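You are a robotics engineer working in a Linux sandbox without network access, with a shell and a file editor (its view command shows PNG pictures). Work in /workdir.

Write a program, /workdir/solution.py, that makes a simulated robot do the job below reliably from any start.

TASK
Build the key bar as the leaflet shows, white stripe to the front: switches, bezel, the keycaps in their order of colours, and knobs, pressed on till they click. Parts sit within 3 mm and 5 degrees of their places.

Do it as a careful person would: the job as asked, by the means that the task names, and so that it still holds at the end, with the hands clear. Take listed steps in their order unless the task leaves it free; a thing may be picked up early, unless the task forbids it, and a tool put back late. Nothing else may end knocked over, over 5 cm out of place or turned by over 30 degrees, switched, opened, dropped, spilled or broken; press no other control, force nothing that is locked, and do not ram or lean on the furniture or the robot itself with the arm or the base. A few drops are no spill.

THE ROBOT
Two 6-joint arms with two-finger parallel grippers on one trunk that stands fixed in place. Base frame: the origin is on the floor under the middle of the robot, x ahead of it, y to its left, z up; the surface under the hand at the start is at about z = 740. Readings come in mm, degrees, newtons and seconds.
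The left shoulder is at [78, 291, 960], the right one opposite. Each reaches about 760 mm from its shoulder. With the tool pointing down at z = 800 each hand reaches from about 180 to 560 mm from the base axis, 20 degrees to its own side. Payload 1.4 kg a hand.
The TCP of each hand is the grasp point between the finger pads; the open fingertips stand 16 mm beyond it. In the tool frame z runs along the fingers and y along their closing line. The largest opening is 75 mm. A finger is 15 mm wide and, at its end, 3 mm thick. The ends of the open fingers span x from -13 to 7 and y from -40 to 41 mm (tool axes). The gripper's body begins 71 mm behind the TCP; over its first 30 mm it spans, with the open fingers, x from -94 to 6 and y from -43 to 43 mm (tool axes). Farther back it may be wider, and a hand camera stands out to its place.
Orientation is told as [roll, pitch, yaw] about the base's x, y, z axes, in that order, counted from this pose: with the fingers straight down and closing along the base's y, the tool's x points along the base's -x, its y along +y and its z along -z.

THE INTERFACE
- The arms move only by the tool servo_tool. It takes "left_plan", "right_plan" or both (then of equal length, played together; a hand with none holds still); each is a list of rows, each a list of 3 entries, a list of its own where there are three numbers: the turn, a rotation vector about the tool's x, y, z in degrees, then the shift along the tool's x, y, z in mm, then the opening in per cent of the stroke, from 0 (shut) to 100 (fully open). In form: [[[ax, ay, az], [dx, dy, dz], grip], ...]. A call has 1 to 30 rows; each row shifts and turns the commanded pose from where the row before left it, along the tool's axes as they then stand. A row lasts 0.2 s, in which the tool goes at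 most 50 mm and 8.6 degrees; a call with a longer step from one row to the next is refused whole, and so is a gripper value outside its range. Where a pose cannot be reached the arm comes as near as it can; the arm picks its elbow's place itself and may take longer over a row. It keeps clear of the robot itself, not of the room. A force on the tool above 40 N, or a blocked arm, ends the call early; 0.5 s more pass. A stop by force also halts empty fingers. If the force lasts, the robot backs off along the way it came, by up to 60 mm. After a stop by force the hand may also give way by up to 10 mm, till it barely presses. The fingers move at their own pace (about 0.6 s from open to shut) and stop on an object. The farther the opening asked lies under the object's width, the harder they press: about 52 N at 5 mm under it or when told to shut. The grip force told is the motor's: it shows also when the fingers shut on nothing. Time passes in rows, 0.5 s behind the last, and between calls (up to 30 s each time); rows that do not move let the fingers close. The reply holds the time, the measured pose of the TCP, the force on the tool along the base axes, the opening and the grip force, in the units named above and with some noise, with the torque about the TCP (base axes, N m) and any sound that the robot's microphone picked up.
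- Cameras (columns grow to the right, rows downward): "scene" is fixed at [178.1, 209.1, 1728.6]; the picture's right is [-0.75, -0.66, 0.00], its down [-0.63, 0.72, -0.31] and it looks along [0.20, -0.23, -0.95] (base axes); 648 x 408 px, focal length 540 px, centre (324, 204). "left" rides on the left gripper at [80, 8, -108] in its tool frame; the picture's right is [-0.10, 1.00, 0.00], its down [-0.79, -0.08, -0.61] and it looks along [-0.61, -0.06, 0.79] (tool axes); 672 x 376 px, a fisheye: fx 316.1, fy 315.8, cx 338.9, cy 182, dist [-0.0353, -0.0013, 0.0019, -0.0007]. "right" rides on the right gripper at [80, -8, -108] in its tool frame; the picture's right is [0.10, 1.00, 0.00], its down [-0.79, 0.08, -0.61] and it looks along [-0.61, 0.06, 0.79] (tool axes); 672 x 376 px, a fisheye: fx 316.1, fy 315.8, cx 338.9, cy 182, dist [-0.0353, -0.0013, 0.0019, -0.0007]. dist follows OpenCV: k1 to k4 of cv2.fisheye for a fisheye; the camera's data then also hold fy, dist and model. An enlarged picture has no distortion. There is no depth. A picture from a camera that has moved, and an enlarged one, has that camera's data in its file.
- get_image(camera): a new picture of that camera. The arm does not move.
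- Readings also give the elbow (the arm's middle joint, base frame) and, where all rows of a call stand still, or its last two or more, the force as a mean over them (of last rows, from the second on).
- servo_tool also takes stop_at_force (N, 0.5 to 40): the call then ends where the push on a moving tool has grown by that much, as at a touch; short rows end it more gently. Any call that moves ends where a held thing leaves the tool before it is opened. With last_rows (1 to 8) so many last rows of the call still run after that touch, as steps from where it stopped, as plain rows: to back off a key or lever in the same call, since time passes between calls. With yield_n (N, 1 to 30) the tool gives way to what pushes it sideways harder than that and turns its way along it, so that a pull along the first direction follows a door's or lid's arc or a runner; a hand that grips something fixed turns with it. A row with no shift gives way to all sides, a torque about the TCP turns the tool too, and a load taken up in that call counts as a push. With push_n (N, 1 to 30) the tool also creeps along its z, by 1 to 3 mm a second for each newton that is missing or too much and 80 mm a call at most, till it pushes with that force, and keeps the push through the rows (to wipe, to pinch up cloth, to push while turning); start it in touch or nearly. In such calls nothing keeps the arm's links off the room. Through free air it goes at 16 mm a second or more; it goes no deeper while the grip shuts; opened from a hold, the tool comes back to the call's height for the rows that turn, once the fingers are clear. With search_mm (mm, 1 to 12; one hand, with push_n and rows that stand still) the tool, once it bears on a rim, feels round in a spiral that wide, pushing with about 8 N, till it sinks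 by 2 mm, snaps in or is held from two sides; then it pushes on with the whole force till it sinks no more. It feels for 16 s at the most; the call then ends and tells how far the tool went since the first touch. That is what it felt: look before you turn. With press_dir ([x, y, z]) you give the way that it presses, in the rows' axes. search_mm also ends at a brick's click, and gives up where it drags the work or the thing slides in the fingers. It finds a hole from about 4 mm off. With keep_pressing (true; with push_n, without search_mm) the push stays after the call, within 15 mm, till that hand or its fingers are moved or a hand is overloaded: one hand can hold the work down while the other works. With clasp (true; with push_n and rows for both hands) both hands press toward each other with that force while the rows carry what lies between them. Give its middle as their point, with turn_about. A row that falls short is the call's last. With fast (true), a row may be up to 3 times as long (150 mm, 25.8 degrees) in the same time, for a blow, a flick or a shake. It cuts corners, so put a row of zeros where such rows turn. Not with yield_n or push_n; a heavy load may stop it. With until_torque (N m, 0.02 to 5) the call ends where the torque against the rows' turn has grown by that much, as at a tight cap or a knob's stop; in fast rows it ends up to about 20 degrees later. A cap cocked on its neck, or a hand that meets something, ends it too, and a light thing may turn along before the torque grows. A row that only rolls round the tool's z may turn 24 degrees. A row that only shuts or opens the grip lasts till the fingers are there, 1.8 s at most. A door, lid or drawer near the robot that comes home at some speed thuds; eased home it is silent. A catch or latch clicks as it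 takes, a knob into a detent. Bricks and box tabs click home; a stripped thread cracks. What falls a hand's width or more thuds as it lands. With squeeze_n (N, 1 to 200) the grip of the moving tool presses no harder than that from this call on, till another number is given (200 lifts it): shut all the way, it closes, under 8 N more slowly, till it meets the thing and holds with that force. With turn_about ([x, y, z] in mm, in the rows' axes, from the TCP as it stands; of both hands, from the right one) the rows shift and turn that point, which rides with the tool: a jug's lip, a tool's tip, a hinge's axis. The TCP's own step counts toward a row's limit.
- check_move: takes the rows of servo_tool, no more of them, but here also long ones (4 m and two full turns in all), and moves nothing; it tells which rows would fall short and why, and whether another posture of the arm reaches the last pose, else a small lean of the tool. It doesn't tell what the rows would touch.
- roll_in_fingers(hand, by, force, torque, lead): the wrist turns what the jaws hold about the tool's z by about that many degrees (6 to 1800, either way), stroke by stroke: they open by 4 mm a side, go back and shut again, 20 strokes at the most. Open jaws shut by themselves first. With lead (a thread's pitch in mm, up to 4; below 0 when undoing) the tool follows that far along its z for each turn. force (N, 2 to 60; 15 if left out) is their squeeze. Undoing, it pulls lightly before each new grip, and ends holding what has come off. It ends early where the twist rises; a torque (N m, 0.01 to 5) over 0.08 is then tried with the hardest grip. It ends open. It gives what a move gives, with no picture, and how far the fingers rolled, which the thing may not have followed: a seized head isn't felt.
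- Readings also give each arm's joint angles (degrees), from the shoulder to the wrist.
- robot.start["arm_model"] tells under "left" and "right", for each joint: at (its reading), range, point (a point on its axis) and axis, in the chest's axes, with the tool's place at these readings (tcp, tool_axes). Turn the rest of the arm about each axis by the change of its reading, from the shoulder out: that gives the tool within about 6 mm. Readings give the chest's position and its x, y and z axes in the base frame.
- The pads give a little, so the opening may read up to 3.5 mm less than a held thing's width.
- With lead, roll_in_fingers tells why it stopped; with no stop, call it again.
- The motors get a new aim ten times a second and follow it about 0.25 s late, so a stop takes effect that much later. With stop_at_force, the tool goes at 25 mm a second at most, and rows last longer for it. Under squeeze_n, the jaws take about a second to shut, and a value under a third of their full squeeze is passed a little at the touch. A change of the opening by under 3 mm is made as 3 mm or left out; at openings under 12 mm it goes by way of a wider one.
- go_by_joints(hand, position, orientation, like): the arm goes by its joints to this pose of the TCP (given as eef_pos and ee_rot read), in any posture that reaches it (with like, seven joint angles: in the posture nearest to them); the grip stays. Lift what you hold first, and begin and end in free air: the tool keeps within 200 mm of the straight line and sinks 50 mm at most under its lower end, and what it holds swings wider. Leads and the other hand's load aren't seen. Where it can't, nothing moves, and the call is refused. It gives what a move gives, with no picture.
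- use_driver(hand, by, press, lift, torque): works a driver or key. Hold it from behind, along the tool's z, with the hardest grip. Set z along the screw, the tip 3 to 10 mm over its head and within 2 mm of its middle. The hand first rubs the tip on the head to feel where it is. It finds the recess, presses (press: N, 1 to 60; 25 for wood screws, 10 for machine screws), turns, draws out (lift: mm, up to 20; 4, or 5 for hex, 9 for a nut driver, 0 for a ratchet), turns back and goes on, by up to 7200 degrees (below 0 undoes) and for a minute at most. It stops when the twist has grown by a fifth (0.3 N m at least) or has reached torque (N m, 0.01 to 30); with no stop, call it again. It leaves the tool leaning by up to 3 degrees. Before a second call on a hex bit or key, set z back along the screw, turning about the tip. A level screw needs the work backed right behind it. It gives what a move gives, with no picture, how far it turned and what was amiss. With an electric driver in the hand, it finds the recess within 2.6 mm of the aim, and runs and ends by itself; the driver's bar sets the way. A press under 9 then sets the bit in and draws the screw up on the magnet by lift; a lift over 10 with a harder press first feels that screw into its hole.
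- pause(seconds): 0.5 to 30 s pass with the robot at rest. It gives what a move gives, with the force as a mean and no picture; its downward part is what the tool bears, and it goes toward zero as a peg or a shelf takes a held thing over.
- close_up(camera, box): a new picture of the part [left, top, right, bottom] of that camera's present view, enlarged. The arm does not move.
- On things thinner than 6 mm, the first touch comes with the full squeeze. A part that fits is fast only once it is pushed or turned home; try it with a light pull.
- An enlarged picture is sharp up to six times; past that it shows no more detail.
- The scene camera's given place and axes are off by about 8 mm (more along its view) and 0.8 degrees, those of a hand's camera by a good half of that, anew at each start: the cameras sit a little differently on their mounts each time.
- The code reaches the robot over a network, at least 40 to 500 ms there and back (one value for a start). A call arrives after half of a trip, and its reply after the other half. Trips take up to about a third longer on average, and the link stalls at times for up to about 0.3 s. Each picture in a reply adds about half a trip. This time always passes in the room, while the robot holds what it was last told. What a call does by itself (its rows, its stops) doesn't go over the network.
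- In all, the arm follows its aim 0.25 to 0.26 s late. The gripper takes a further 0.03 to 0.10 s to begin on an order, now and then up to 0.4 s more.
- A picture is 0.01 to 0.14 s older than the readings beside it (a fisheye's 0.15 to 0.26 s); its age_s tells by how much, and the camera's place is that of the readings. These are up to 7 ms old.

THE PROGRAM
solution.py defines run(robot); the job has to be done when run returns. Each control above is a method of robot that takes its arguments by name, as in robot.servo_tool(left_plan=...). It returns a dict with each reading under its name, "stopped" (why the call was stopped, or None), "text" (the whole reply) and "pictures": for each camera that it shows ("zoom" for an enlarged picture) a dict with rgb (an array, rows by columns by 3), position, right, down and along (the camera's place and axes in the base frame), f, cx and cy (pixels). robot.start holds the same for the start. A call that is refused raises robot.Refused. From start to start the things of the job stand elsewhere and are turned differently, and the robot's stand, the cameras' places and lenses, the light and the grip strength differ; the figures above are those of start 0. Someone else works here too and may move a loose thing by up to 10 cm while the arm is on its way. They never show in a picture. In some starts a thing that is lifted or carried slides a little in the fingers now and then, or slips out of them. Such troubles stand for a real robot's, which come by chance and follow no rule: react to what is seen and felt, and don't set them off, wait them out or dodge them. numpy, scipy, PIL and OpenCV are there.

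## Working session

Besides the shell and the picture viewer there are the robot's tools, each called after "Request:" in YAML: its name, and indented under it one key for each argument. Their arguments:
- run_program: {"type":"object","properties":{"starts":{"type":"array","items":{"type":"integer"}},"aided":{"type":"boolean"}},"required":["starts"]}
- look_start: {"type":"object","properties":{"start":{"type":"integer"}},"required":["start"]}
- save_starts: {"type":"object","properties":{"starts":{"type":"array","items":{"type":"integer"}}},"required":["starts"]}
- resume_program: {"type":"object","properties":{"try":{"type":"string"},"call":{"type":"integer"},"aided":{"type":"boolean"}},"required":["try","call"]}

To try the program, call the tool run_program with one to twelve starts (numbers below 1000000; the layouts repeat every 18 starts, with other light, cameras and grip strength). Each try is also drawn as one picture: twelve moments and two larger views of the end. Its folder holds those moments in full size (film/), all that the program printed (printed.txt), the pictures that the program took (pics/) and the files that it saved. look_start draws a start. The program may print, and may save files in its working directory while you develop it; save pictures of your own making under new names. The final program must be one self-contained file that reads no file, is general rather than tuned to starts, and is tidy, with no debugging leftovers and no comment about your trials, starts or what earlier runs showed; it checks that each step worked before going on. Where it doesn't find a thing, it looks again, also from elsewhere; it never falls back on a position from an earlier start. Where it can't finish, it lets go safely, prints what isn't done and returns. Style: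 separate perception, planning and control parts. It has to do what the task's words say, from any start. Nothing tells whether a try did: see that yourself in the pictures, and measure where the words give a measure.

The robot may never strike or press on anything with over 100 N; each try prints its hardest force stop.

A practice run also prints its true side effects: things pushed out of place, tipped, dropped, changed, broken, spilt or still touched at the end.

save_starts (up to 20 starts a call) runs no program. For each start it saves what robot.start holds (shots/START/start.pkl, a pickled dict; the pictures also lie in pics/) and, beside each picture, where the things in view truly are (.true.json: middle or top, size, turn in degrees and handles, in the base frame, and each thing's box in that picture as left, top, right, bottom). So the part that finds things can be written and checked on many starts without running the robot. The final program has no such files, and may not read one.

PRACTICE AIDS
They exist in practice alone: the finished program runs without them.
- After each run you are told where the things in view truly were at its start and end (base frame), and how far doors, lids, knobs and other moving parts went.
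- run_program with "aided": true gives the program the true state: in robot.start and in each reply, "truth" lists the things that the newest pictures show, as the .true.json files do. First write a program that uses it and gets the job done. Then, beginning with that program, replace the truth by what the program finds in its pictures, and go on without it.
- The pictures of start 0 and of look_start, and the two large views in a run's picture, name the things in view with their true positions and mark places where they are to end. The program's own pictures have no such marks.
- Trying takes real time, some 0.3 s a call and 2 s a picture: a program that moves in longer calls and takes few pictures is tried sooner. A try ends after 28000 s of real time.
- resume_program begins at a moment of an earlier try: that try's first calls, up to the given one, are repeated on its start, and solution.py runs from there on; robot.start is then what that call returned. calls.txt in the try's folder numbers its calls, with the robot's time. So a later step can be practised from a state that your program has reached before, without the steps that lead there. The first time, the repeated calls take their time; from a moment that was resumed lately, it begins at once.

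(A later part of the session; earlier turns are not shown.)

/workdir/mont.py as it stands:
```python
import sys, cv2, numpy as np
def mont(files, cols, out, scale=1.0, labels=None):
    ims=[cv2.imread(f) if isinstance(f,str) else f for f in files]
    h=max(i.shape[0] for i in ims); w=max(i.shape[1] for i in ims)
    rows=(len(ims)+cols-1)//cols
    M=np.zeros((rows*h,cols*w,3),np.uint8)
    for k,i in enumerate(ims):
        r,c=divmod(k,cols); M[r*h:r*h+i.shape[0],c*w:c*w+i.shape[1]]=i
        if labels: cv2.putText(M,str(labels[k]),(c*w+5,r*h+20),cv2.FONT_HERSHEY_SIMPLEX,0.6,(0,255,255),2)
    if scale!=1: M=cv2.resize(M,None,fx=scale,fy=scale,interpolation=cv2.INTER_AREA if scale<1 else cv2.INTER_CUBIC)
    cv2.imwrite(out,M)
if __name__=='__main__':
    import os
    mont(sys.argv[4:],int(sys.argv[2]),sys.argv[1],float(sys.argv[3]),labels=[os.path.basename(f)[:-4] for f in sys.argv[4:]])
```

Request:
run_program:
  starts: [85,103,70,81,79,82,77,74,78,83,84,68]

```text
start 85: the program crashed; ended at 641 s after 296 calls; force stops 0; side effects: none; picture: runs/051_start85/film.png
truly, at the start (base frame, mm): key bar case middle [451.0, 96.0, 758.0], turned -96.0 degrees; wooden bezel middle [610.0, 143.0, 756.0], turned -68.0 degrees; key switch middle [393.0, 313.0, 755.0], turned -81.0 degrees; key switch middle [399.0, 278.0, 755.0], turned -81.0 degrees; key switch middle [414.0, 211.0, 748.0], turned -92.0 degrees; key switch middle [430.0, 319.0, 755.0], turned -81.0 degrees; key switch middle [436.0, 284.0, 755.0], turned -81.0 degrees; key switch middle [442.0, 248.0, 755.0], turned -81.0 degrees; red keycap middle [523.0, -82.0, 746.0], turned -116.0 degrees; orange keycap middle [562.0, -159.0, 746.0], turned 120.0 degrees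; yellow keycap middle [459.0, -60.0, 746.0], turned -80.0 degrees; green keycap middle [464.0, -132.0, 746.0], turned -87.0 degrees; blue keycap middle [349.0, -4.0, 746.0], turned -84.0 degrees; white keycap middle [518.0, -183.0, 746.0], turned -88.0 degrees; black volume knob middle [569.0, -66.0, 748.0], turned -118.0 degrees; black volume knob middle [656.0, -74.0, 748.0], turned -82.0 degrees
truly, at the end (base frame, mm): key bar case middle [374.0, 42.0, 758.0], turned -89.0 degrees; wooden bezel middle [610.0, 143.0, 756.0], turned -68.0 degrees; key switch middle [374.0, 71.0, 763.0], turned -89.0 degrees; key switch middle [397.0, 278.0, 755.0], turned -81.0 degrees; key switch middle [414.0, 211.0, 748.0], turned -92.0 degrees; key switch middle [429.0, 319.0, 755.0], turned -81.0 degrees; key switch middle [374.0, 90.0, 763.0], turned -89.0 degrees; key switch middle [453.0, 107.0, 748.0], turned -134.0 degrees; red keycap middle [523.0, -82.0, 746.0], turned -116.0 degrees; orange keycap middle [562.0, -159.0, 746.0], turned 120.0 degrees; yellow keycap middle [459.0, -60.0, 746.0], turned -80.0 degrees; green keycap middle [464.0, -132.0, 746.0], turned -87.0 degrees; blue keycap middle [351.0, -98.0, 746.0], turned -97.0 degrees; white keycap middle [518.0, -183.0, 746.0], turned -88.0 degrees; black volume knob middle [569.0, -66.0, 748.0], turned -118.0 degrees; black volume knob middle [656.0, -74.0, 748.0], turned -82.0 degrees
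Setback: the blue keycap is not where it was.
Setback: the left arm stopped in row 13 (left hand): the held thing left the tool; the commanded pose is now the measured one.
Setback: matmul: Input operand 1 has a mismatch in its core dimension 0, with gufunc signature (n?,k),(k,m?)->(n?,m?) (size 0 is different from 4).
Setback: matmul: Input operand 1 has a mismatch in its core dimension 0, with gufunc signature (n?,k),(k,m?)->(n?,m?) (size 0 is different from 4).
Setback: matmul: Input operand 1 has a mismatch in its core dimension 0, with gufunc signature (n?,k),(k,m?)->(n?,m?) (size 0 is different from 4).
Setback: matmul: Input operand 1 has a mismatch in its core dimension 0, with gufunc signature (n?,k),(k,m?)->(n?,m?) (size 0 is different from 4).
Traceback (most recent call last):
  File "solution.py", line 2471, in run
    job.crew.park()
    ~~~~~~~~~~~~~^^
  File "solution.py", line 1972, in park
    hand.travel(hand.arm.station(*self.PARK))
    ~~~~~~~~~~~^^^^^^^^^^^^^^^^^^^^^^^^^^^^^^
  File "solution.py", line 1887, in travel
    self.restate_command()
    ~~~~~~~~~~~~~~~~~~~~^^
  File "solution.py", line 1893, in restate_command
    self.rise(max(TRAVEL_HEIGHT + 70 - self.pose[2, 3], 0))
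    ~~~~~~~~~^^^^^^^^^^^^^^^^^^^^^^^^^^^^^^^^^^^^^^^^^^^^^^
  File "solution.py", line 1871, in rise
    self.follow(self.arm.vertical(self.pose, height, pace), **options)
    ~~~~~~~~~~~^^^^^^^^^^^^^^^^^^^^^^^^^^^^^^^^^^^^^^^^^^^^^^^^^^^^^^^
  File "solution.py", line 1851, in follow
    for joints in self.arm.joints_for(poses):
                  ~~~~~~~~~~~~~~~~~~~^^^^^^^
  File "solution.py", line 1278, in joints_for
    return self.solve(poses)[0]
           ~~~~~~~~~~^^^^^^^
  File "solution.py", line 1248, in solve
    poses = inverse(self.footing) @ np.asarray(poses)
            ~~~~~~~~~~~~~~~~~~~~~~^~~~~~~~~~~~~~~~~~~
ValueError: matmul: Input operand 1 has a mismatch in its core dimension 0, with gufunc signature (n?,k),(k,m?)->(n?,m?) (size 0 is different from 4)

start 103: the program ran to its end; ended at 861 s after 628 calls; force stops 0; side effects: none; picture: runs/051_start103/film.png
truly, at the start (base frame, mm): key bar case middle [451.0, 96.0, 758.0], turned -96.0 degrees; wooden bezel middle [610.0, 143.0, 756.0], turned -68.0 degrees; key switch middle [393.0, 313.0, 755.0], turned -81.0 degrees; key switch middle [399.0, 278.0, 755.0], turned -81.0 degrees; key switch middle [414.0, 211.0, 748.0], turned -92.0 degrees; key switch middle [430.0, 319.0, 755.0], turned -81.0 degrees; key switch middle [436.0, 284.0, 755.0], turned -81.0 degrees; key switch middle [442.0, 248.0, 755.0], turned -81.0 degrees; red keycap middle [523.0, -82.0, 746.0], turned -116.0 degrees; orange keycap middle [562.0, -159.0, 746.0], turned 120.0 degrees; yellow keycap middle [459.0, -60.0, 746.0], turned -80.0 degrees; green keycap middle [464.0, -132.0, 746.0], turned -87.0 degrees; blue keycap middle [349.0, -4.0, 746.0], turned -84.0 degrees; white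 keycap middle [518.0, -183.0, 746.0], turned -88.0 degrees; black volume knob middle [569.0, -66.0, 748.0], turned -118.0 degrees; black volume knob middle [656.0, -74.0, 748.0], turned -82.0 degrees
truly, at the end (base frame, mm): key bar case middle [398.0, 9.0, 758.0], turned -90.0 degrees; wooden bezel middle [398.0, 9.0, 763.0], turned -90.0 degrees; key switch middle [398.0, 38.0, 763.0], turned 180.0 degrees; key switch middle [399.0, 57.0, 763.0], turned -90.0 degrees; key switch middle [398.0, -38.0, 763.0], turned -90.0 degrees; key switch middle [398.0, -19.0, 763.0], turned -90.0 degrees; key switch middle [398.0, 0.0, 763.0], turned -91.0 degrees; key switch middle [398.0, 19.0, 763.0], turned -91.0 degrees; red keycap middle [399.0, 57.0, 773.0], turned 0.0 degrees; orange keycap middle [398.0, 38.0, 773.0], turned 90.0 degrees; yellow keycap middle [398.0, 19.0, 773.0], turned -90.0 degrees; green keycap middle [398.0, 0.0, 773.0], turned 0.0 degrees; blue keycap middle [398.0, -19.0, 773.0], turned -1.0 degrees; white keycap middle [398.0, -38.0, 773.0], turned -91.0 degrees; black volume knob middle [399.0, 89.0, 775.0], turned -70.0 degrees; black volume knob middle [398.0, -71.0, 775.0], turned 153.0 degrees
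Setback: the switch is not where it was.
The key bar is built.

start 70: the program ran to its end; ended at 929 s after 573 calls; force stops 0; side effects: none; picture: runs/051_start70/film.png
truly, at the start (base frame, mm): key bar case middle [520.0, 15.0, 758.0], turned 96.0 degrees; wooden bezel middle [619.0, 191.0, 756.0], turned -93.0 degrees; key switch middle [436.0, 258.0, 755.0], turned -108.0 degrees; key switch middle [425.0, 224.0, 755.0], turned -108.0 degrees; key switch middle [414.0, 190.0, 755.0], turned -108.0 degrees; key switch middle [472.0, 246.0, 755.0], turned -108.0 degrees; key switch middle [461.0, 212.0, 755.0], turned -108.0 degrees; key switch middle [450.0, 178.0, 755.0], turned -108.0 degrees; red keycap middle [449.0, -123.0, 746.0], turned -110.0 degrees; orange keycap middle [671.0, -150.0, 746.0], turned 89.0 degrees; yellow keycap middle [642.0, -86.0, 746.0], turned -69.0 degrees; green keycap middle [601.0, -135.0, 746.0], turned -68.0 degrees; blue keycap middle [505.0, -191.0, 746.0], turned -116.0 degrees; white keycap middle [418.0, -230.0, 746.0], turned -70.0 degrees; black volume knob middle [719.0, -149.0, 748.0], turned -110.0 degrees; black volume knob middle [591.0, -225.0, 748.0], turned -108.0 degrees
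truly, at the end (base frame, mm): key bar case middle [405.0, 27.0, 758.0], turned -90.0 degrees; wooden bezel middle [405.0, 27.0, 763.0], turned -91.0 degrees; key switch middle [405.0, 36.0, 763.0], turned 179.0 degrees; key switch middle [405.0, -21.0, 763.0], turned 180.0 degrees; key switch middle [405.0, 55.0, 763.0], turned 179.0 degrees; key switch middle [405.0, -2.0, 763.0], turned 90.0 degrees; key switch middle [405.0, 75.0, 763.0], turned -90.0 degrees; key switch middle [405.0, 17.0, 763.0], turned 180.0 degrees; red keycap middle [405.0, 75.0, 773.0], turned 0.0 degrees; orange keycap middle [405.0, 55.0, 773.0], turned -1.0 degrees; yellow keycap middle [405.0, 36.0, 773.0], turned 0.0 degrees; green keycap middle [405.0, 17.0, 773.0], turned -1.0 degrees; blue keycap middle [405.0, -2.0, 773.0], turned -90.0 degrees; white keycap middle [405.0, -21.0, 773.0], turned 90.0 degrees; black volume knob middle [404.0, -53.0, 775.0], turned 78.0 degrees; black volume knob middle [406.0, 107.0, 775.0], turned -42.0 degrees
The key bar is built.

start 81: the program ran to its end; ended at 893 s after 618 calls; force stops 0; side effects: none; picture: runs/051_start81/film.png
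truly, at the start (base frame, mm): key bar case middle [688.0, -256.0, 758.0], turned 92.0 degrees; wooden bezel middle [737.0, 25.0, 756.0], turned -96.0 degrees; key switch middle [496.0, 60.0, 755.0], turned -82.0 degrees; key switch middle [501.0, 24.0, 755.0], turned -82.0 degrees; key switch middle [473.0, -6.0, 748.0], turned 79.0 degrees; key switch middle [533.0, 65.0, 755.0], turned -82.0 degrees; key switch middle [538.0, 30.0, 755.0], turned -82.0 degrees; key switch middle [543.0, -6.0, 755.0], turned -82.0 degrees; red keycap middle [379.0, -248.0, 746.0], turned -87.0 degrees; orange keycap middle [445.0, -280.0, 746.0], turned -118.0 degrees; yellow keycap middle [482.0, -112.0, 746.0], turned -80.0 degrees; green keycap middle [519.0, -204.0, 746.0], turned 99.0 degrees; blue keycap middle [415.0, -88.0, 746.0], turned -75.0 degrees; white keycap middle [453.0, -217.0, 746.0], turned -67.0 degrees; black volume knob middle [582.0, -230.0, 748.0], turned -125.0 degrees; black volume knob middle [582.0, -294.0, 748.0], turned -63.0 degrees
truly, at the end (base frame, mm): key bar case middle [411.0, -82.0, 758.0], turned -90.0 degrees; wooden bezel middle [411.0, -82.0, 763.0], turned -90.0 degrees; key switch middle [411.0, -35.0, 763.0], turned -89.0 degrees; key switch middle [411.0, -54.0, 763.0], turned -90.0 degrees; key switch middle [410.0, -130.0, 763.0], turned -180.0 degrees; key switch middle [410.0, -111.0, 763.0], turned 179.0 degrees; key switch middle [411.0, -73.0, 763.0], turned -90.0 degrees; key switch middle [411.0, -92.0, 763.0], turned 90.0 degrees; red keycap middle [411.0, -35.0, 773.0], turned 0.0 degrees; orange keycap middle [411.0, -54.0, 773.0], turned -90.0 degrees; yellow keycap middle [411.0, -73.0, 773.0], turned -90.0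 degrees; green keycap middle [411.0, -92.0, 773.0], turned -90.0 degrees; blue keycap middle [410.0, -111.0, 773.0], turned 0.0 degrees; white keycap middle [410.0, -130.0, 773.0], turned 90.0 degrees; black volume knob middle [410.0, -162.0, 775.0], turned 65.0 degrees; black volume knob middle [411.0, -2.0, 775.0], turned -76.0 degrees
The key bar is built.

start 79: the program crashed; ended at 262 s after 231 calls; force stops 0; side effects: none; picture: runs/051_start79/film.png
truly, at the start (base frame, mm): key bar case middle [324.0, 235.0, 758.0], turned -91.0 degrees; wooden bezel middle [555.0, 299.0, 756.0], turned -96.0 degrees; key switch middle [423.0, 344.0, 755.0], turned -100.0 degrees; key switch middle [417.0, 308.0, 755.0], turned -100.0 degrees; key switch middle [396.0, 242.0, 748.0], turned -3.0 degrees; key switch middle [460.0, 337.0, 755.0], turned -100.0 degrees; key switch middle [454.0, 302.0, 755.0], turned -100.0 degrees; key switch middle [448.0, 266.0, 755.0], turned -100.0 degrees; red keycap middle [481.0, 34.0, 746.0], turned -82.0 degrees; orange keycap middle [561.0, -37.0, 746.0], turned -82.0 degrees; yellow keycap middle [512.0, -46.0, 746.0], turned -65.0 degrees; green keycap middle [529.0, 20.0, 746.0], turned -125.0 degrees; blue keycap middle [314.0, 38.0, 746.0], turned 27.0 degrees; white keycap middle [442.0, -157.0, 746.0], turned -108.0 degrees; black volume knob middle [418.0, 37.0, 748.0], turned -75.0 degrees; black volume knob middle [640.0, -91.0, 748.0], turned -103.0 degrees
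truly, at the end (base frame, mm): key bar case middle [323.0, 235.0, 758.0], turned -91.0 degrees; wooden bezel middle [555.0, 299.0, 756.0], turned -96.0 degrees; key switch middle [324.0, 263.0, 763.0], turned -1.0 degrees; key switch middle [324.0, 282.0, 763.0], turned 179.0 degrees; key switch middle [399.0, 217.0, 747.0], turned 5.0 degrees; key switch middle [323.0, 225.0, 763.0], turned 179.0 degrees; key switch middle [324.0, 244.0, 763.0], turned 179.0 degrees; key switch middle [323.0, 206.0, 763.0], turned -91.0 degrees; red keycap middle [481.0, 34.0, 746.0], turned -82.0 degrees; orange keycap middle [561.0, -37.0, 746.0], turned -82.0 degrees; yellow keycap middle [512.0, -46.0, 746.0], turned -65.0 degrees; green keycap middle [529.0, 20.0, 746.0], turned -125.0 degrees; blue keycap middle [314.0, 38.0, 746.0], turned 27.0 degrees; white keycap middle [442.0, -157.0, 746.0], turned -108.0 degrees; black volume knob middle [418.0, 37.0, 748.0], turned -75.0 degrees; black volume knob middle [640.0, -91.0, 748.0], turned -103.0 degrees
Setback: the switch does not sit in the fingers as it should.
Setback: matmul: Input operand 1 has a mismatch in its core dimension 0, with gufunc signature (n?,k),(k,m?)->(n?,m?) (size 0 is different from 4).
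Setback: matmul: Input operand 1 has a mismatch in its core dimension 0, with gufunc signature (n?,k),(k,m?)->(n?,m?) (size 0 is different from 4).
Setback: matmul: Input operand 1 has a mismatch in its core dimension 0, with gufunc signature (n?,k),(k,m?)->(n?,m?) (size 0 is different from 4).
Setback: matmul: Input operand 1 has a mismatch in its core dimension 0, with gufunc signature (n?,k),(k,m?)->(n?,m?) (size 0 is different from 4).
Traceback (most recent call last):
  File "solution.py", line 2471, in run
    job.crew.park()
    ~~~~~~~~~~~~~^^
  File "solution.py", line 1972, in park
    hand.travel(hand.arm.station(*self.PARK))
    ~~~~~~~~~~~^^^^^^^^^^^^^^^^^^^^^^^^^^^^^^
  File "solution.py", line 1887, in travel
    self.restate_command()
    ~~~~~~~~~~~~~~~~~~~~^^
  File "solution.py", line 1893, in restate_command
    self.rise(max(TRAVEL_HEIGHT + 70 - self.pose[2, 3], 0))
    ~~~~~~~~~^^^^^^^^^^^^^^^^^^^^^^^^^^^^^^^^^^^^^^^^^^^^^^
  File "solution.py", line 1871, in rise
    self.follow(self.arm.vertical(self.pose, height, pace), **options)
    ~~~~~~~~~~~^^^^^^^^^^^^^^^^^^^^^^^^^^^^^^^^^^^^^^^^^^^^^^^^^^^^^^^
  File "solution.py", line 1851, in follow
    for joints in self.arm.joints_for(poses):
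                  ~~~~~~~~~~~~~~~~~~~^^^^^^^
  File "solution.py", line 1278, in joints_for
    return self.solve(poses)[0]
           ~~~~~~~~~~^^^^^^^
  File "solution.py", line 1248, in solve
    poses = inverse(self.footing) @ np.asarray(poses)
            ~~~~~~~~~~~~~~~~~~~~~~^~~~~~~~~~~~~~~~~~~
ValueError: matmul: Input operand 1 has a mismatch in its core dimension 0, with gufunc signature (n?,k),(k,m?)->(n?,m?) (size 0 is different from 4)

start 82: the program crashed; ended at 199 s after 143 calls; force stops 0; side effects: none; picture: runs/051_start82/film.png
truly, at the start (base frame, mm): key bar case middle [475.0, 155.0, 758.0], turned 159.0 degrees; wooden bezel middle [660.0, 362.0, 756.0], turned -96.0 degrees; key switch middle [548.0, 429.0, 755.0], turned -125.0 degrees; key switch middle [528.0, 400.0, 755.0], turned -125.0 degrees; key switch middle [507.0, 370.0, 755.0], turned -125.0 degrees; key switch middle [579.0, 408.0, 755.0], turned -125.0 degrees; key switch middle [559.0, 378.0, 755.0], turned -125.0 degrees; key switch middle [539.0, 348.0, 755.0], turned -125.0 degrees; red keycap middle [505.0, 33.0, 746.0], turned -69.0 degrees; orange keycap middle [586.0, -48.0, 746.0], turned -127.0 degrees; yellow keycap middle [409.0, 53.0, 746.0], turned -73.0 degrees; green keycap middle [528.0, -42.0, 746.0], turned -87.0 degrees; blue keycap middle [465.0, -28.0, 746.0], turned -72.0 degrees; white keycap middle [382.0, -3.0, 746.0], turned 97.0 degrees; black volume knob middle [631.0, 13.0, 748.0], turned -83.0 degrees; black volume knob middle [640.0, -80.0, 748.0], turned -113.0 degrees
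truly, at the end (base frame, mm): key bar case middle [405.0, 203.0, 758.0], turned -91.0 degrees; wooden bezel middle [660.0, 362.0, 756.0], turned -96.0 degrees; key switch middle [548.0, 429.0, 755.0], turned -125.0 degrees; key switch middle [528.0, 400.0, 755.0], turned -125.0 degrees; key switch middle [507.0, 370.0, 755.0], turned -125.0 degrees; key switch middle [579.0, 408.0, 755.0], turned -125.0 degrees; key switch middle [559.0, 378.0, 755.0], turned -125.0 degrees; key switch middle [539.0, 348.0, 755.0], turned -125.0 degrees; red keycap middle [505.0, 33.0, 746.0], turned -69.0 degrees; orange keycap middle [586.0, -48.0, 746.0], turned -127.0 degrees; yellow keycap middle [409.0, 53.0, 746.0], turned -73.0 degrees; green keycap middle [528.0, -42.0, 746.0], turned -87.0 degrees; blue keycap middle [465.0, -28.0, 746.0], turned -72.0 degrees; white keycap middle [382.0, -3.0, 746.0], turned 97.0 degrees; black volume knob middle [631.0, 13.0, 748.0], turned -83.0 degrees; black volume knob middle [640.0, -80.0, 748.0], turned -113.0 degrees
Setback: the left arm stopped in row 6 (left hand): the held thing left the tool; the commanded pose is now the measured one.
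Setback: matmul: Input operand 1 has a mismatch in its core dimension 0, with gufunc signature (n?,k),(k,m?)->(n?,m?) (size 0 is different from 4).
Setback: matmul: Input operand 1 has a mismatch in its core dimension 0, with gufunc signature (n?,k),(k,m?)->(n?,m?) (size 0 is different from 4).
Setback: matmul: Input operand 1 has a mismatch in its core dimension 0, with gufunc signature (n?,k),(k,m?)->(n?,m?) (size 0 is different from 4).
Setback: matmul: Input operand 1 has a mismatch in its core dimension 0, with gufunc signature (n?,k),(k,m?)->(n?,m?) (size 0 is different from 4).
Traceback (most recent call last):
  File "solution.py", line 2471, in run
    job.crew.park()
    ~~~~~~~~~~~~~^^
  File "solution.py", line 1972, in park
    hand.travel(hand.arm.station(*self.PARK))
    ~~~~~~~~~~~^^^^^^^^^^^^^^^^^^^^^^^^^^^^^^
  File "solution.py", line 1887, in travel
    self.restate_command()
    ~~~~~~~~~~~~~~~~~~~~^^
  File "solution.py", line 1893, in restate_command
    self.rise(max(TRAVEL_HEIGHT + 70 - self.pose[2, 3], 0))
    ~~~~~~~~~^^^^^^^^^^^^^^^^^^^^^^^^^^^^^^^^^^^^^^^^^^^^^^
  File "solution.py", line 1871, in rise
    self.follow(self.arm.vertical(self.pose, height, pace), **options)
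    ~~~~~~~~~~~^^^^^^^^^^^^^^^^^^^^^^^^^^^^^^^^^^^^^^^^^^^^^^^^^^^^^^^
  File "solution.py", line 1851, in follow
    for joints in self.arm.joints_for(poses):
                  ~~~~~~~~~~~~~~~~~~~^^^^^^^
  File "solution.py", line 1278, in joints_for
    return self.solve(poses)[0]
           ~~~~~~~~~~^^^^^^^
  File "solution.py", line 1248, in solve
    poses = inverse(self.footing) @ np.asarray(poses)
            ~~~~~~~~~~~~~~~~~~~~~~^~~~~~~~~~~~~~~~~~~
ValueError: matmul: Input operand 1 has a mismatch in its core dimension 0, with gufunc signature (n?,k),(k,m?)->(n?,m?) (size 0 is different from 4)

start 77: the program crashed; ended at 256 s after 196 calls; force stops 0; side effects: none; picture: runs/051_start77/film.png
truly, at the start (base frame, mm): key bar case middle [525.0, 18.0, 758.0], turned -107.0 degrees; wooden bezel middle [660.0, 197.0, 756.0], turned -97.0 degrees; key switch middle [479.0, 253.0, 755.0], turned -91.0 degrees; key switch middle [478.0, 217.0, 755.0], turned -91.0 degrees; key switch middle [477.0, 181.0, 755.0], turned -91.0 degrees; key switch middle [517.0, 253.0, 755.0], turned -91.0 degrees; key switch middle [516.0, 217.0, 755.0], turned -91.0 degrees; key switch middle [512.0, 150.0, 748.0], turned 67.0 degrees; red keycap middle [374.0, -76.0, 746.0], turned -100.0 degrees; orange keycap middle [588.0, -198.0, 746.0], turned -96.0 degrees; yellow keycap middle [389.0, -27.0, 746.0], turned -65.0 degrees; green keycap middle [396.0, -136.0, 746.0], turned -65.0 degrees; blue keycap middle [494.0, -128.0, 746.0], turned -116.0 degrees; white keycap middle [530.0, -223.0, 746.0], turned -134.0 degrees; black volume knob middle [637.0, -67.0, 748.0], turned -94.0 degrees; black volume knob middle [576.0, -246.0, 748.0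], turned -66.0 degrees
truly, at the end (base frame, mm): key bar case middle [461.0, -3.0, 758.0], turned -100.0 degrees; wooden bezel middle [660.0, 197.0, 756.0], turned -97.0 degrees; key switch middle [479.0, 253.0, 755.0], turned -91.0 degrees; key switch middle [478.0, 217.0, 755.0], turned -91.0 degrees; key switch middle [477.0, 181.0, 755.0], turned -91.0 degrees; key switch middle [517.0, 253.0, 755.0], turned -91.0 degrees; key switch middle [516.0, 217.0, 755.0], turned -91.0 degrees; key switch middle [512.0, 150.0, 748.0], turned 67.0 degrees; red keycap middle [415.0, 198.0, 746.0], turned -179.0 degrees; orange keycap middle [588.0, -198.0, 746.0], turned -96.0 degrees; yellow keycap middle [484.0, 111.0, 746.0], turned -179.0 degrees; green keycap middle [396.0, -136.0, 746.0], turned -65.0 degrees; blue keycap middle [494.0, -128.0, 746.0], turned -116.0 degrees; white keycap middle [530.0, -223.0, 746.0], turned -134.0 degrees; black volume knob middle [637.0, -67.0, 748.0], turned -94.0 degrees; black volume knob middle [576.0, -246.0, 748.0], turned -66.0 degrees
Setback: the case is not where it was.
Setback: the right arm stopped in row 10 (right hand): the held thing left the tool; the commanded pose is now the measured one.
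Setback: matmul: Input operand 1 has a mismatch in its core dimension 0, with gufunc signature (n?,k),(k,m?)->(n?,m?) (size 0 is different from 4).
Setback: matmul: Input operand 1 has a mismatch in its core dimension 0, with gufunc signature (n?,k),(k,m?)->(n?,m?) (size 0 is different from 4).
Setback: matmul: Input operand 1 has a mismatch in its core dimension 0, with gufunc signature (n?,k),(k,m?)->(n?,m?) (size 0 is different from 4).
Traceback (most recent call last):
  File "solution.py", line 2471, in run
    job.crew.park()
    ~~~~~~~~~~~~~^^
  File "solution.py", line 1972, in park
    hand.travel(hand.arm.station(*self.PARK))
    ~~~~~~~~~~~^^^^^^^^^^^^^^^^^^^^^^^^^^^^^^
  File "solution.py", line 1887, in travel
    self.restate_command()
    ~~~~~~~~~~~~~~~~~~~~^^
  File "solution.py", line 1893, in restate_command
    self.rise(max(TRAVEL_HEIGHT + 70 - self.pose[2, 3], 0))
    ~~~~~~~~~^^^^^^^^^^^^^^^^^^^^^^^^^^^^^^^^^^^^^^^^^^^^^^
  File "solution.py", line 1871, in rise
    self.follow(self.arm.vertical(self.pose, height, pace), **options)
    ~~~~~~~~~~~^^^^^^^^^^^^^^^^^^^^^^^^^^^^^^^^^^^^^^^^^^^^^^^^^^^^^^^
  File "solution.py", line 1851, in follow
    for joints in self.arm.joints_for(poses):
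                  ~~~~~~~~~~~~~~~~~~~^^^^^^^
  File "solution.py", line 1278, in joints_for
    return self.solve(poses)[0]
           ~~~~~~~~~~^^^^^^^
  File "solution.py", line 1248, in solve
    poses = inverse(self.footing) @ np.asarray(poses)
            ~~~~~~~~~~~~~~~~~~~~~~^~~~~~~~~~~~~~~~~~~
ValueError: matmul: Input operand 1 has a mismatch in its core dimension 0, with gufunc signature (n?,k),(k,m?)->(n?,m?) (size 0 is different from 4)

start 74: the program ran to its end; ended at 811 s after 505 calls; force stops 0; side effects: none; picture: runs/051_start74/film.png
truly, at the start (base frame, mm): key bar case middle [431.0, -13.0, 758.0], turned -150.0 degrees; wooden bezel middle [600.0, 173.0, 756.0], turned -98.0 degrees; key switch middle [464.0, 190.0, 755.0], turned -81.0 degrees; key switch middle [469.0, 155.0, 755.0], turned -81.0 degrees; key switch middle [475.0, 119.0, 755.0], turned -81.0 degrees; key switch middle [501.0, 196.0, 755.0], turned -81.0 degrees; key switch middle [507.0, 161.0, 755.0], turned -81.0 degrees; key switch middle [512.0, 125.0, 755.0], turned -81.0 degrees; red keycap middle [394.0, -223.0, 746.0], turned -70.0 degrees; orange keycap middle [548.0, -281.0, 746.0], turned -47.0 degrees; yellow keycap middle [541.0, -196.0, 746.0], turned -94.0 degrees; green keycap middle [374.0, -157.0, 746.0], turned -98.0 degrees; blue keycap middle [335.0, -124.0, 746.0], turned -99.0 degrees; white keycap middle [403.0, -301.0, 746.0], turned -93.0 degrees; black volume knob middle [506.0, -120.0, 748.0], turned -103.0 degrees; black volume knob middle [611.0, -228.0, 748.0], turned 166.0 degrees
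truly, at the end (base frame, mm): key bar case middle [385.0, 6.0, 758.0], turned -90.0 degrees; wooden bezel middle [385.0, 6.0, 763.0], turned 90.0 degrees; key switch middle [385.0, 15.0, 763.0], turned -90.0 degrees; key switch middle [385.0, 34.0, 763.0], turned -90.0 degrees; key switch middle [385.0, -4.0, 763.0], turned -90.0 degrees; key switch middle [385.0, 53.0, 763.0], turned -90.0 degrees; key switch middle [385.0, -23.0, 763.0], turned -90.0 degrees; key switch middle [385.0, -42.0, 763.0], turned -90.0 degrees; red keycap middle [385.0, 53.0, 773.0], turned 89.0 degrees; orange keycap middle [385.0, 34.0, 773.0], turned 91.0 degrees; yellow keycap middle [385.0, 15.0, 773.0], turned -90.0 degrees; green keycap middle [385.0, -4.0, 773.0], turned -1.0 degrees; blue keycap middle [385.0, -23.0, 773.0], turned 1.0 degrees; white keycap middle [385.0, -42.0, 773.0], turned 89.0 degrees; black volume knob middle [385.0, 86.0, 775.0], turned 80.0 degrees; black volume knob middle [385.0, -74.0, 775.0], turned 166.0 degrees
The key bar is built.

start 78: the program ran to its end; ended at 780 s after 560 calls; force stops 0; side effects: none; picture: runs/051_start78/film.png
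truly, at the start (base frame, mm): key bar case middle [588.0, -38.0, 758.0], turned -7.0 degrees; wooden bezel middle [647.0, 121.0, 756.0], turned -70.0 degrees; key switch middle [517.0, 239.0, 755.0], turned -123.0 degrees; key switch middle [498.0, 209.0, 755.0], turned -123.0 degrees; key switch middle [478.0, 179.0, 755.0], turned -123.0 degrees; key switch middle [549.0, 218.0, 755.0], turned -123.0 degrees; key switch middle [530.0, 188.0, 755.0], turned -123.0 degrees; key switch middle [510.0, 158.0, 755.0], turned -123.0 degrees; red keycap middle [559.0, -124.0, 746.0], turned 49.0 degrees; orange keycap middle [405.0, -143.0, 746.0], turned -87.0 degrees; yellow keycap middle [420.0, -73.0, 746.0], turned 74.0 degrees; green keycap middle [545.0, -209.0, 746.0], turned -82.0 degrees; blue keycap middle [486.0, -177.0, 746.0], turned -88.0 degrees; white keycap middle [541.0, -164.0, 746.0], turned -99.0 degrees; black volume knob middle [681.0, -110.0, 748.0], turned -109.0 degrees; black volume knob middle [669.0, -156.0, 748.0], turned -103.0 degrees
truly, at the end (base frame, mm): key bar case middle [386.0, 8.0, 758.0], turned -90.0 degrees; wooden bezel middle [386.0, 9.0, 763.0], turned -90.0 degrees; key switch middle [386.0, 18.0, 763.0], turned 90.0 degrees; key switch middle [386.0, 37.0, 763.0], turned 90.0 degrees; key switch middle [386.0, 56.0, 763.0], turned 90.0 degrees; key switch middle [385.0, -39.0, 763.0], turned 90.0 degrees; key switch middle [386.0, -20.0, 763.0], turned 91.0 degrees; key switch middle [386.0, -1.0, 763.0], turned 90.0 degrees; red keycap middle [386.0, 56.0, 773.0], turned 91.0 degrees; orange keycap middle [386.0, 37.0, 773.0], turned 0.0 degrees; yellow keycap middle [386.0, 18.0, 773.0], turned -180.0 degrees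; green keycap middle [386.0, -1.0, 773.0], turned 91.0 degrees; blue keycap middle [386.0, -20.0, 773.0], turned 0.0 degrees; white keycap middle [385.0, -39.0, 773.0], turned -91.0 degrees; black volume knob middle [386.0, 88.0, 775.0], turned -29.0 degrees; black volume knob middle [385.0, -72.0, 775.0], turned -13.0 degrees
The key bar is built.

start 83: the program ran to its end; ended at 782 s after 527 calls; force stops 0; side effects: none; picture: runs/051_start83/film.png
truly, at the start (base frame, mm): key bar case middle [453.0, 18.0, 758.0], turned -117.0 degrees; wooden bezel middle [620.0, 131.0, 756.0], turned -93.0 degrees; key switch middle [423.0, 248.0, 755.0], turned -98.0 degrees; key switch middle [418.0, 213.0, 755.0], turned -98.0 degrees; key switch middle [413.0, 177.0, 755.0], turned -98.0 degrees; key switch middle [461.0, 243.0, 755.0], turned -98.0 degrees; key switch middle [455.0, 207.0, 755.0], turned -98.0 degrees; key switch middle [450.0, 172.0, 755.0], turned -98.0 degrees; red keycap middle [308.0, -234.0, 746.0], turned -116.0 degrees; orange keycap middle [546.0, -176.0, 746.0], turned -159.0 degrees; yellow keycap middle [426.0, -127.0, 746.0], turned 126.0 degrees; green keycap middle [343.0, -111.0, 746.0], turned -112.0 degrees; blue keycap middle [304.0, -54.0, 746.0], turned -97.0 degrees; white keycap middle [303.0, -181.0, 746.0], turned -108.0 degrees; black volume knob middle [569.0, -78.0, 748.0], turned -63.0 degrees; black volume knob middle [503.0, -122.0, 748.0], turned 69.0 degrees
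truly, at the end (base frame, mm): key bar case middle [394.0, 11.0, 758.0], turned -89.0 degrees; wooden bezel middle [394.0, 12.0, 763.0], turned -89.0 degrees; key switch middle [394.0, 21.0, 763.0], turned -89.0 degrees; key switch middle [394.0, 40.0, 763.0], turned -89.0 degrees; key switch middle [394.0, -36.0, 763.0], turned -89.0 degrees; key switch middle [394.0, 2.0, 763.0], turned -89.0 degrees; key switch middle [393.0, 59.0, 763.0], turned -179.0 degrees; red keycap middle [393.0, 59.0, 773.0], turned 1.0 degrees; orange keycap middle [394.0, 40.0, 773.0], turned -179.0 degrees; yellow keycap middle [394.0, 21.0, 773.0], turned -89.0 degrees; green keycap middle [394.0, 2.0, 773.0], turned -89.0 degrees; blue keycap middle [394.0, -17.0, 773.0], turned 0.0 degrees; white keycap middle [394.0, -36.0, 773.0], turned -89.0 degrees; black volume knob middle [395.0, -69.0, 775.0], turned -105.0 degrees; black volume knob middle [393.0, 91.0, 775.0], turned 55.0 degrees; black thumb nut middle [336.0, 445.0, 747.0], turned -90.0 degrees
Setback: the knob is not where it was.
The key bar is built.

start 84: the program ran to its end; ended at 1890 s after 522 calls; force stops 0; side effects: none; picture: runs/051_start84/film.png
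truly, at the start (base frame, mm): key bar case middle [499.0, -40.0, 758.0], turned 49.0 degrees; wooden bezel middle [675.0, 41.0, 756.0], turned -95.0 degrees; key switch middle [450.0, 158.0, 755.0], turned -74.0 degrees; key switch middle [459.0, 123.0, 755.0], turned -74.0 degrees; key switch middle [469.0, 89.0, 755.0], turned -74.0 degrees; key switch middle [486.0, 168.0, 755.0], turned -74.0 degrees; key switch middle [496.0, 134.0, 755.0], turned -74.0 degrees; key switch middle [506.0, 99.0, 755.0], turned -74.0 degrees; red keycap middle [464.0, -170.0, 746.0], turned 127.0 degrees; orange keycap middle [630.0, -210.0, 746.0], turned 120.0 degrees; yellow keycap middle [627.0, -261.0, 746.0], turned -102.0 degrees; green keycap middle [616.0, -319.0, 746.0], turned -92.0 degrees; blue keycap middle [537.0, -280.0, 746.0], turned -108.0 degrees; white keycap middle [496.0, -292.0, 746.0], turned -52.0 degrees; black volume knob middle [586.0, -257.0, 748.0], turned -84.0 degrees; black volume knob middle [507.0, -180.0, 748.0], turned -88.0 degrees
truly, at the end (base frame, mm): key bar case middle [499.0, -40.0, 758.0], turned 49.0 degrees; wooden bezel middle [675.0, 41.0, 756.0], turned -95.0 degrees; key switch middle [450.0, 158.0, 755.0], turned -74.0 degrees; key switch middle [459.0, 123.0, 755.0], turned -74.0 degrees; key switch middle [469.0, 89.0, 755.0], turned -74.0 degrees; key switch middle [486.0, 168.0, 755.0], turned -74.0 degrees; key switch middle [496.0, 134.0, 755.0], turned -74.0 degrees; key switch middle [506.0, 99.0, 755.0], turned -74.0 degrees; red keycap middle [464.0, -170.0, 746.0], turned 127.0 degrees; orange keycap middle [630.0, -210.0, 746.0], turned 120.0 degrees; yellow keycap middle [627.0, -261.0, 746.0], turned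 -102.0 degrees; green keycap middle [616.0, -319.0, 746.0], turned -92.0 degrees; blue keycap middle [537.0, -280.0, 746.0], turned -108.0 degrees; white keycap middle [496.0, -292.0, 746.0], turned -52.0 degrees; black volume knob middle [586.0, -257.0, 748.0], turned -84.0 degrees; black volume knob middle [507.0, -180.0, 748.0], turned -88.0 degrees
Setback: no place was found to work at.
Setback: no place was found to work at.
Setback: no place was found to work at.
Setback: no place was found to work at.
Setback: no place was found to work at.
Not done: switch, switch, switch, switch, switch, switch, bezel, red keycap, orange keycap, yellow keycap, green keycap, blue keycap, white keycap, knob, knob

start 68: the program ran to its end; ended at 709 s after 526 calls; force stops 0; side effects: none; picture: runs/051_start68/film.png
truly, at the start (base frame, mm): key bar case middle [416.0, 41.0, 758.0], turned 83.0 degrees; wooden bezel middle [547.0, 247.0, 756.0], turned -77.0 degrees; key switch middle [306.0, 181.0, 755.0], turned -101.0 degrees; key switch middle [300.0, 146.0, 755.0], turned -101.0 degrees; key switch middle [293.0, 111.0, 755.0], turned -101.0 degrees; key switch middle [344.0, 174.0, 755.0], turned -101.0 degrees; key switch middle [337.0, 139.0, 755.0], turned -101.0 degrees; key switch middle [330.0, 104.0, 755.0], turned -101.0 degrees; red keycap middle [493.0, -238.0, 746.0], turned -67.0 degrees; orange keycap middle [522.0, -127.0, 746.0], turned 160.0 degrees; yellow keycap middle [447.0, -104.0, 746.0], turned -96.0 degrees; green keycap middle [352.0, -68.0, 746.0], turned -58.0 degrees; blue keycap middle [495.0, -10.0, 746.0], turned -43.0 degrees; white keycap middle [305.0, -89.0, 746.0], turned -70.0 degrees; black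 volume knob middle [594.0, -36.0, 748.0], turned 101.0 degrees; black volume knob middle [509.0, -199.0, 748.0], turned -88.0 degrees
truly, at the end (base frame, mm): key bar case middle [366.0, -52.0, 758.0], turned -90.0 degrees; wooden bezel middle [366.0, -52.0, 763.0], turned 90.0 degrees; key switch middle [366.0, -43.0, 763.0], turned -91.0 degrees; key switch middle [366.0, -62.0, 763.0], turned 179.0 degrees; key switch middle [366.0, -5.0, 763.0], turned 179.0 degrees; key switch middle [366.0, -81.0, 763.0], turned 180.0 degrees; key switch middle [366.0, -100.0, 763.0], turned -91.0 degrees; key switch middle [366.0, -24.0, 763.0], turned -91.0 degrees; red keycap middle [366.0, -5.0, 773.0], turned 90.0 degrees; orange keycap middle [366.0, -24.0, 773.0], turned 180.0 degrees; yellow keycap middle [366.0, -43.0, 773.0], turned 0.0 degrees; green keycap middle [366.0, -62.0, 773.0], turned 90.0 degrees; blue keycap middle [366.0, -81.0, 773.0], turned 179.0 degrees; white keycap middle [366.0, -100.0, 773.0], turned -1.0 degrees; black volume knob middle [365.0, -132.0, 775.0], turned -34.0 degrees; black volume knob middle [367.0, 28.0, 775.0], turned 80.0 degrees
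The key bar is built.
```

```bash
cd /workdir && grep "THING\|edge\|work spot\|calib\|camera" runs/051_start84/log.txt | head -45 | cut -c1-170; ls runs/051_start84/*scene*; python3 mont.py view/a.png 2 1 $(ls runs/051_start84/*scene.png | head -4)
```

```text
camera left [-3.36 -0.06  6.39  0.35 -0.25 -0.06] 0.75
camera right [-1.76  5.83  9.44 -0.34 -0.08  0.39] 0.78
calibration left [ 0.13  1.58 -0.94  2.93 -1.79 -0.09  1.11  3.28  1.85  0.41 -0.92] 43 [0.56 0.67 0.5  0.29 0.31 0.16]
calibration right [ 0.38  3.26 -1.95  4.59  1.23  0.01 -1.06 -3.28  1.86 -0.03 -1.52] 43 [0.56 0.67 0.5  0.29 0.31 0.16]
   edge 0.2 327.4956362337679
THING orange keycap [ 618.02 -215.57  740.  ] yaw -150.1 tilt 0.0 740.0
THING yellow keycap [ 613.93 -267.33  740.  ] yaw -12.0 tilt 0.0 740.0
THING bezel [665.48  33.12 752.6 ] yaw -95.5 tilt 0.0 752.6
THING case [486.9  -43.96 760.  ] yaw 48.9 tilt 0.0 740.0
   edge 0.2 327.4956362337679
THING orange keycap [ 618.02 -215.57  740.  ] yaw -150.1 tilt 0.0 740.0
THING yellow keycap [ 613.93 -267.33  740.  ] yaw -12.0 tilt 0.0 740.0
THING bezel [665.48  33.12 752.6 ] yaw -95.5 tilt 0.0 752.6
THING case [486.9  -43.96 760.  ] yaw 48.9 tilt 0.0 740.0
work spot [ 270. -420.  760.] yaw -90.0 tilt 0.0 inf stay inf
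   edge 0.2 330.4956362337679
THING yellow keycap [ 613.34 -267.49  740.  ] yaw -12.2 tilt 0.0 740.0
THING green keycap [ 604.22 -326.07  740.  ] yaw -2.1 tilt 0.0 740.0
THING bezel [666.25  33.17 752.6 ] yaw -95.9 tilt 0.0 752.6
THING case [483.9  -42.44 760.  ] yaw 49.2 tilt 0.0 740.0
   edge 0.2 330.4956362337679
THING yellow keycap [ 613.34 -267.49  740.  ] yaw -12.2 tilt 0.0 740.0
THING green keycap [ 604.22 -326.07  740.  ] yaw -2.1 tilt 0.0 740.0
THING bezel [666.25  33.17 752.6 ] yaw -95.9 tilt 0.0 752.6
THING case [483.9  -42.44 760.  ] yaw 49.2 tilt 0.0 740.0
work spot [ 270. -420.  760.] yaw -90.0 tilt 0.0 inf stay inf
   edge 0.2 327.50218171694763
THING yellow keycap [ 615.03 -267.44  740.  ] yaw -102.1 tilt 0.0 740.0
THING green keycap [ 603.33 -325.21  740.  ] yaw -2.5 tilt 0.0 740.0
THING case [489.22 -44.13 760.  ] yaw 49.0 tilt 0.0 740.0
   edge 0.2 327.50218171694763
THING yellow keycap [ 615.03 -267.44  740.  ] yaw -102.1 tilt 0.0 740.0
THING green keycap [ 603.33 -325.21  740.  ] yaw -2.5 tilt 0.0 740.0
THING case [489.22 -44.13 760.  ] yaw 49.0 tilt 0.0 740.0
work spot [ 270. -420.  760.] yaw -90.0 tilt 0.0 inf stay inf
   edge 0.2 330.5
THING green keycap [ 602.43 -324.26  740.  ] yaw -91.9 tilt 0.0 740.0
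THING orange keycap [ 617.8  -214.99  740.  ] yaw -60.0 tilt 0.0 740.0
THING yellow keycap [ 615.3  -267.37  740.  ] yaw -101.9 tilt 0.0 740.0
THING bezel [665.11  32.86 752.6 ] yaw -95.6 tilt 0.0 752.6
THING case [488.21 -43.26 760.  ] yaw 49.2 tilt 0.0 740.0
   edge 0.2 330.5
THING green keycap [ 602.43 -324.26  740.  ] yaw -91.9 tilt 0.0 740.0
THING orange keycap [ 617.8  -214.99  740.  ] yaw -60.0 tilt 0.0 740.0
THING yellow keycap [ 615.3  -267.37  740.  ] yaw -101.9 tilt 0.0 740.0
runs/051_start84/088_scene.png
runs/051_start84/089_scene.pkl
runs/051_start84/126_scene.png
runs/051_start84/127_scene.pkl
runs/051_start84/197_scene.png
runs/051_start84/198_scene.pkl
runs/051_start84/238_scene.png
runs/051_start84/239_scene.pkl
runs/051_start84/291_scene.png
runs/051_start84/292_scene.pkl
runs/051_start84/332_scene.png
runs/051_start84/333_scene.pkl
runs/051_start84/391_scene.png
runs/051_start84/392_scene.pkl
runs/051_start84/433_scene.png
runs/051_start84/434_scene.pkl
runs/051_start84/498_scene.png
runs/051_start84/499_scene.pkl
runs/051_start84/543_scene.png
runs/051_start84/544_scene.pkl
```

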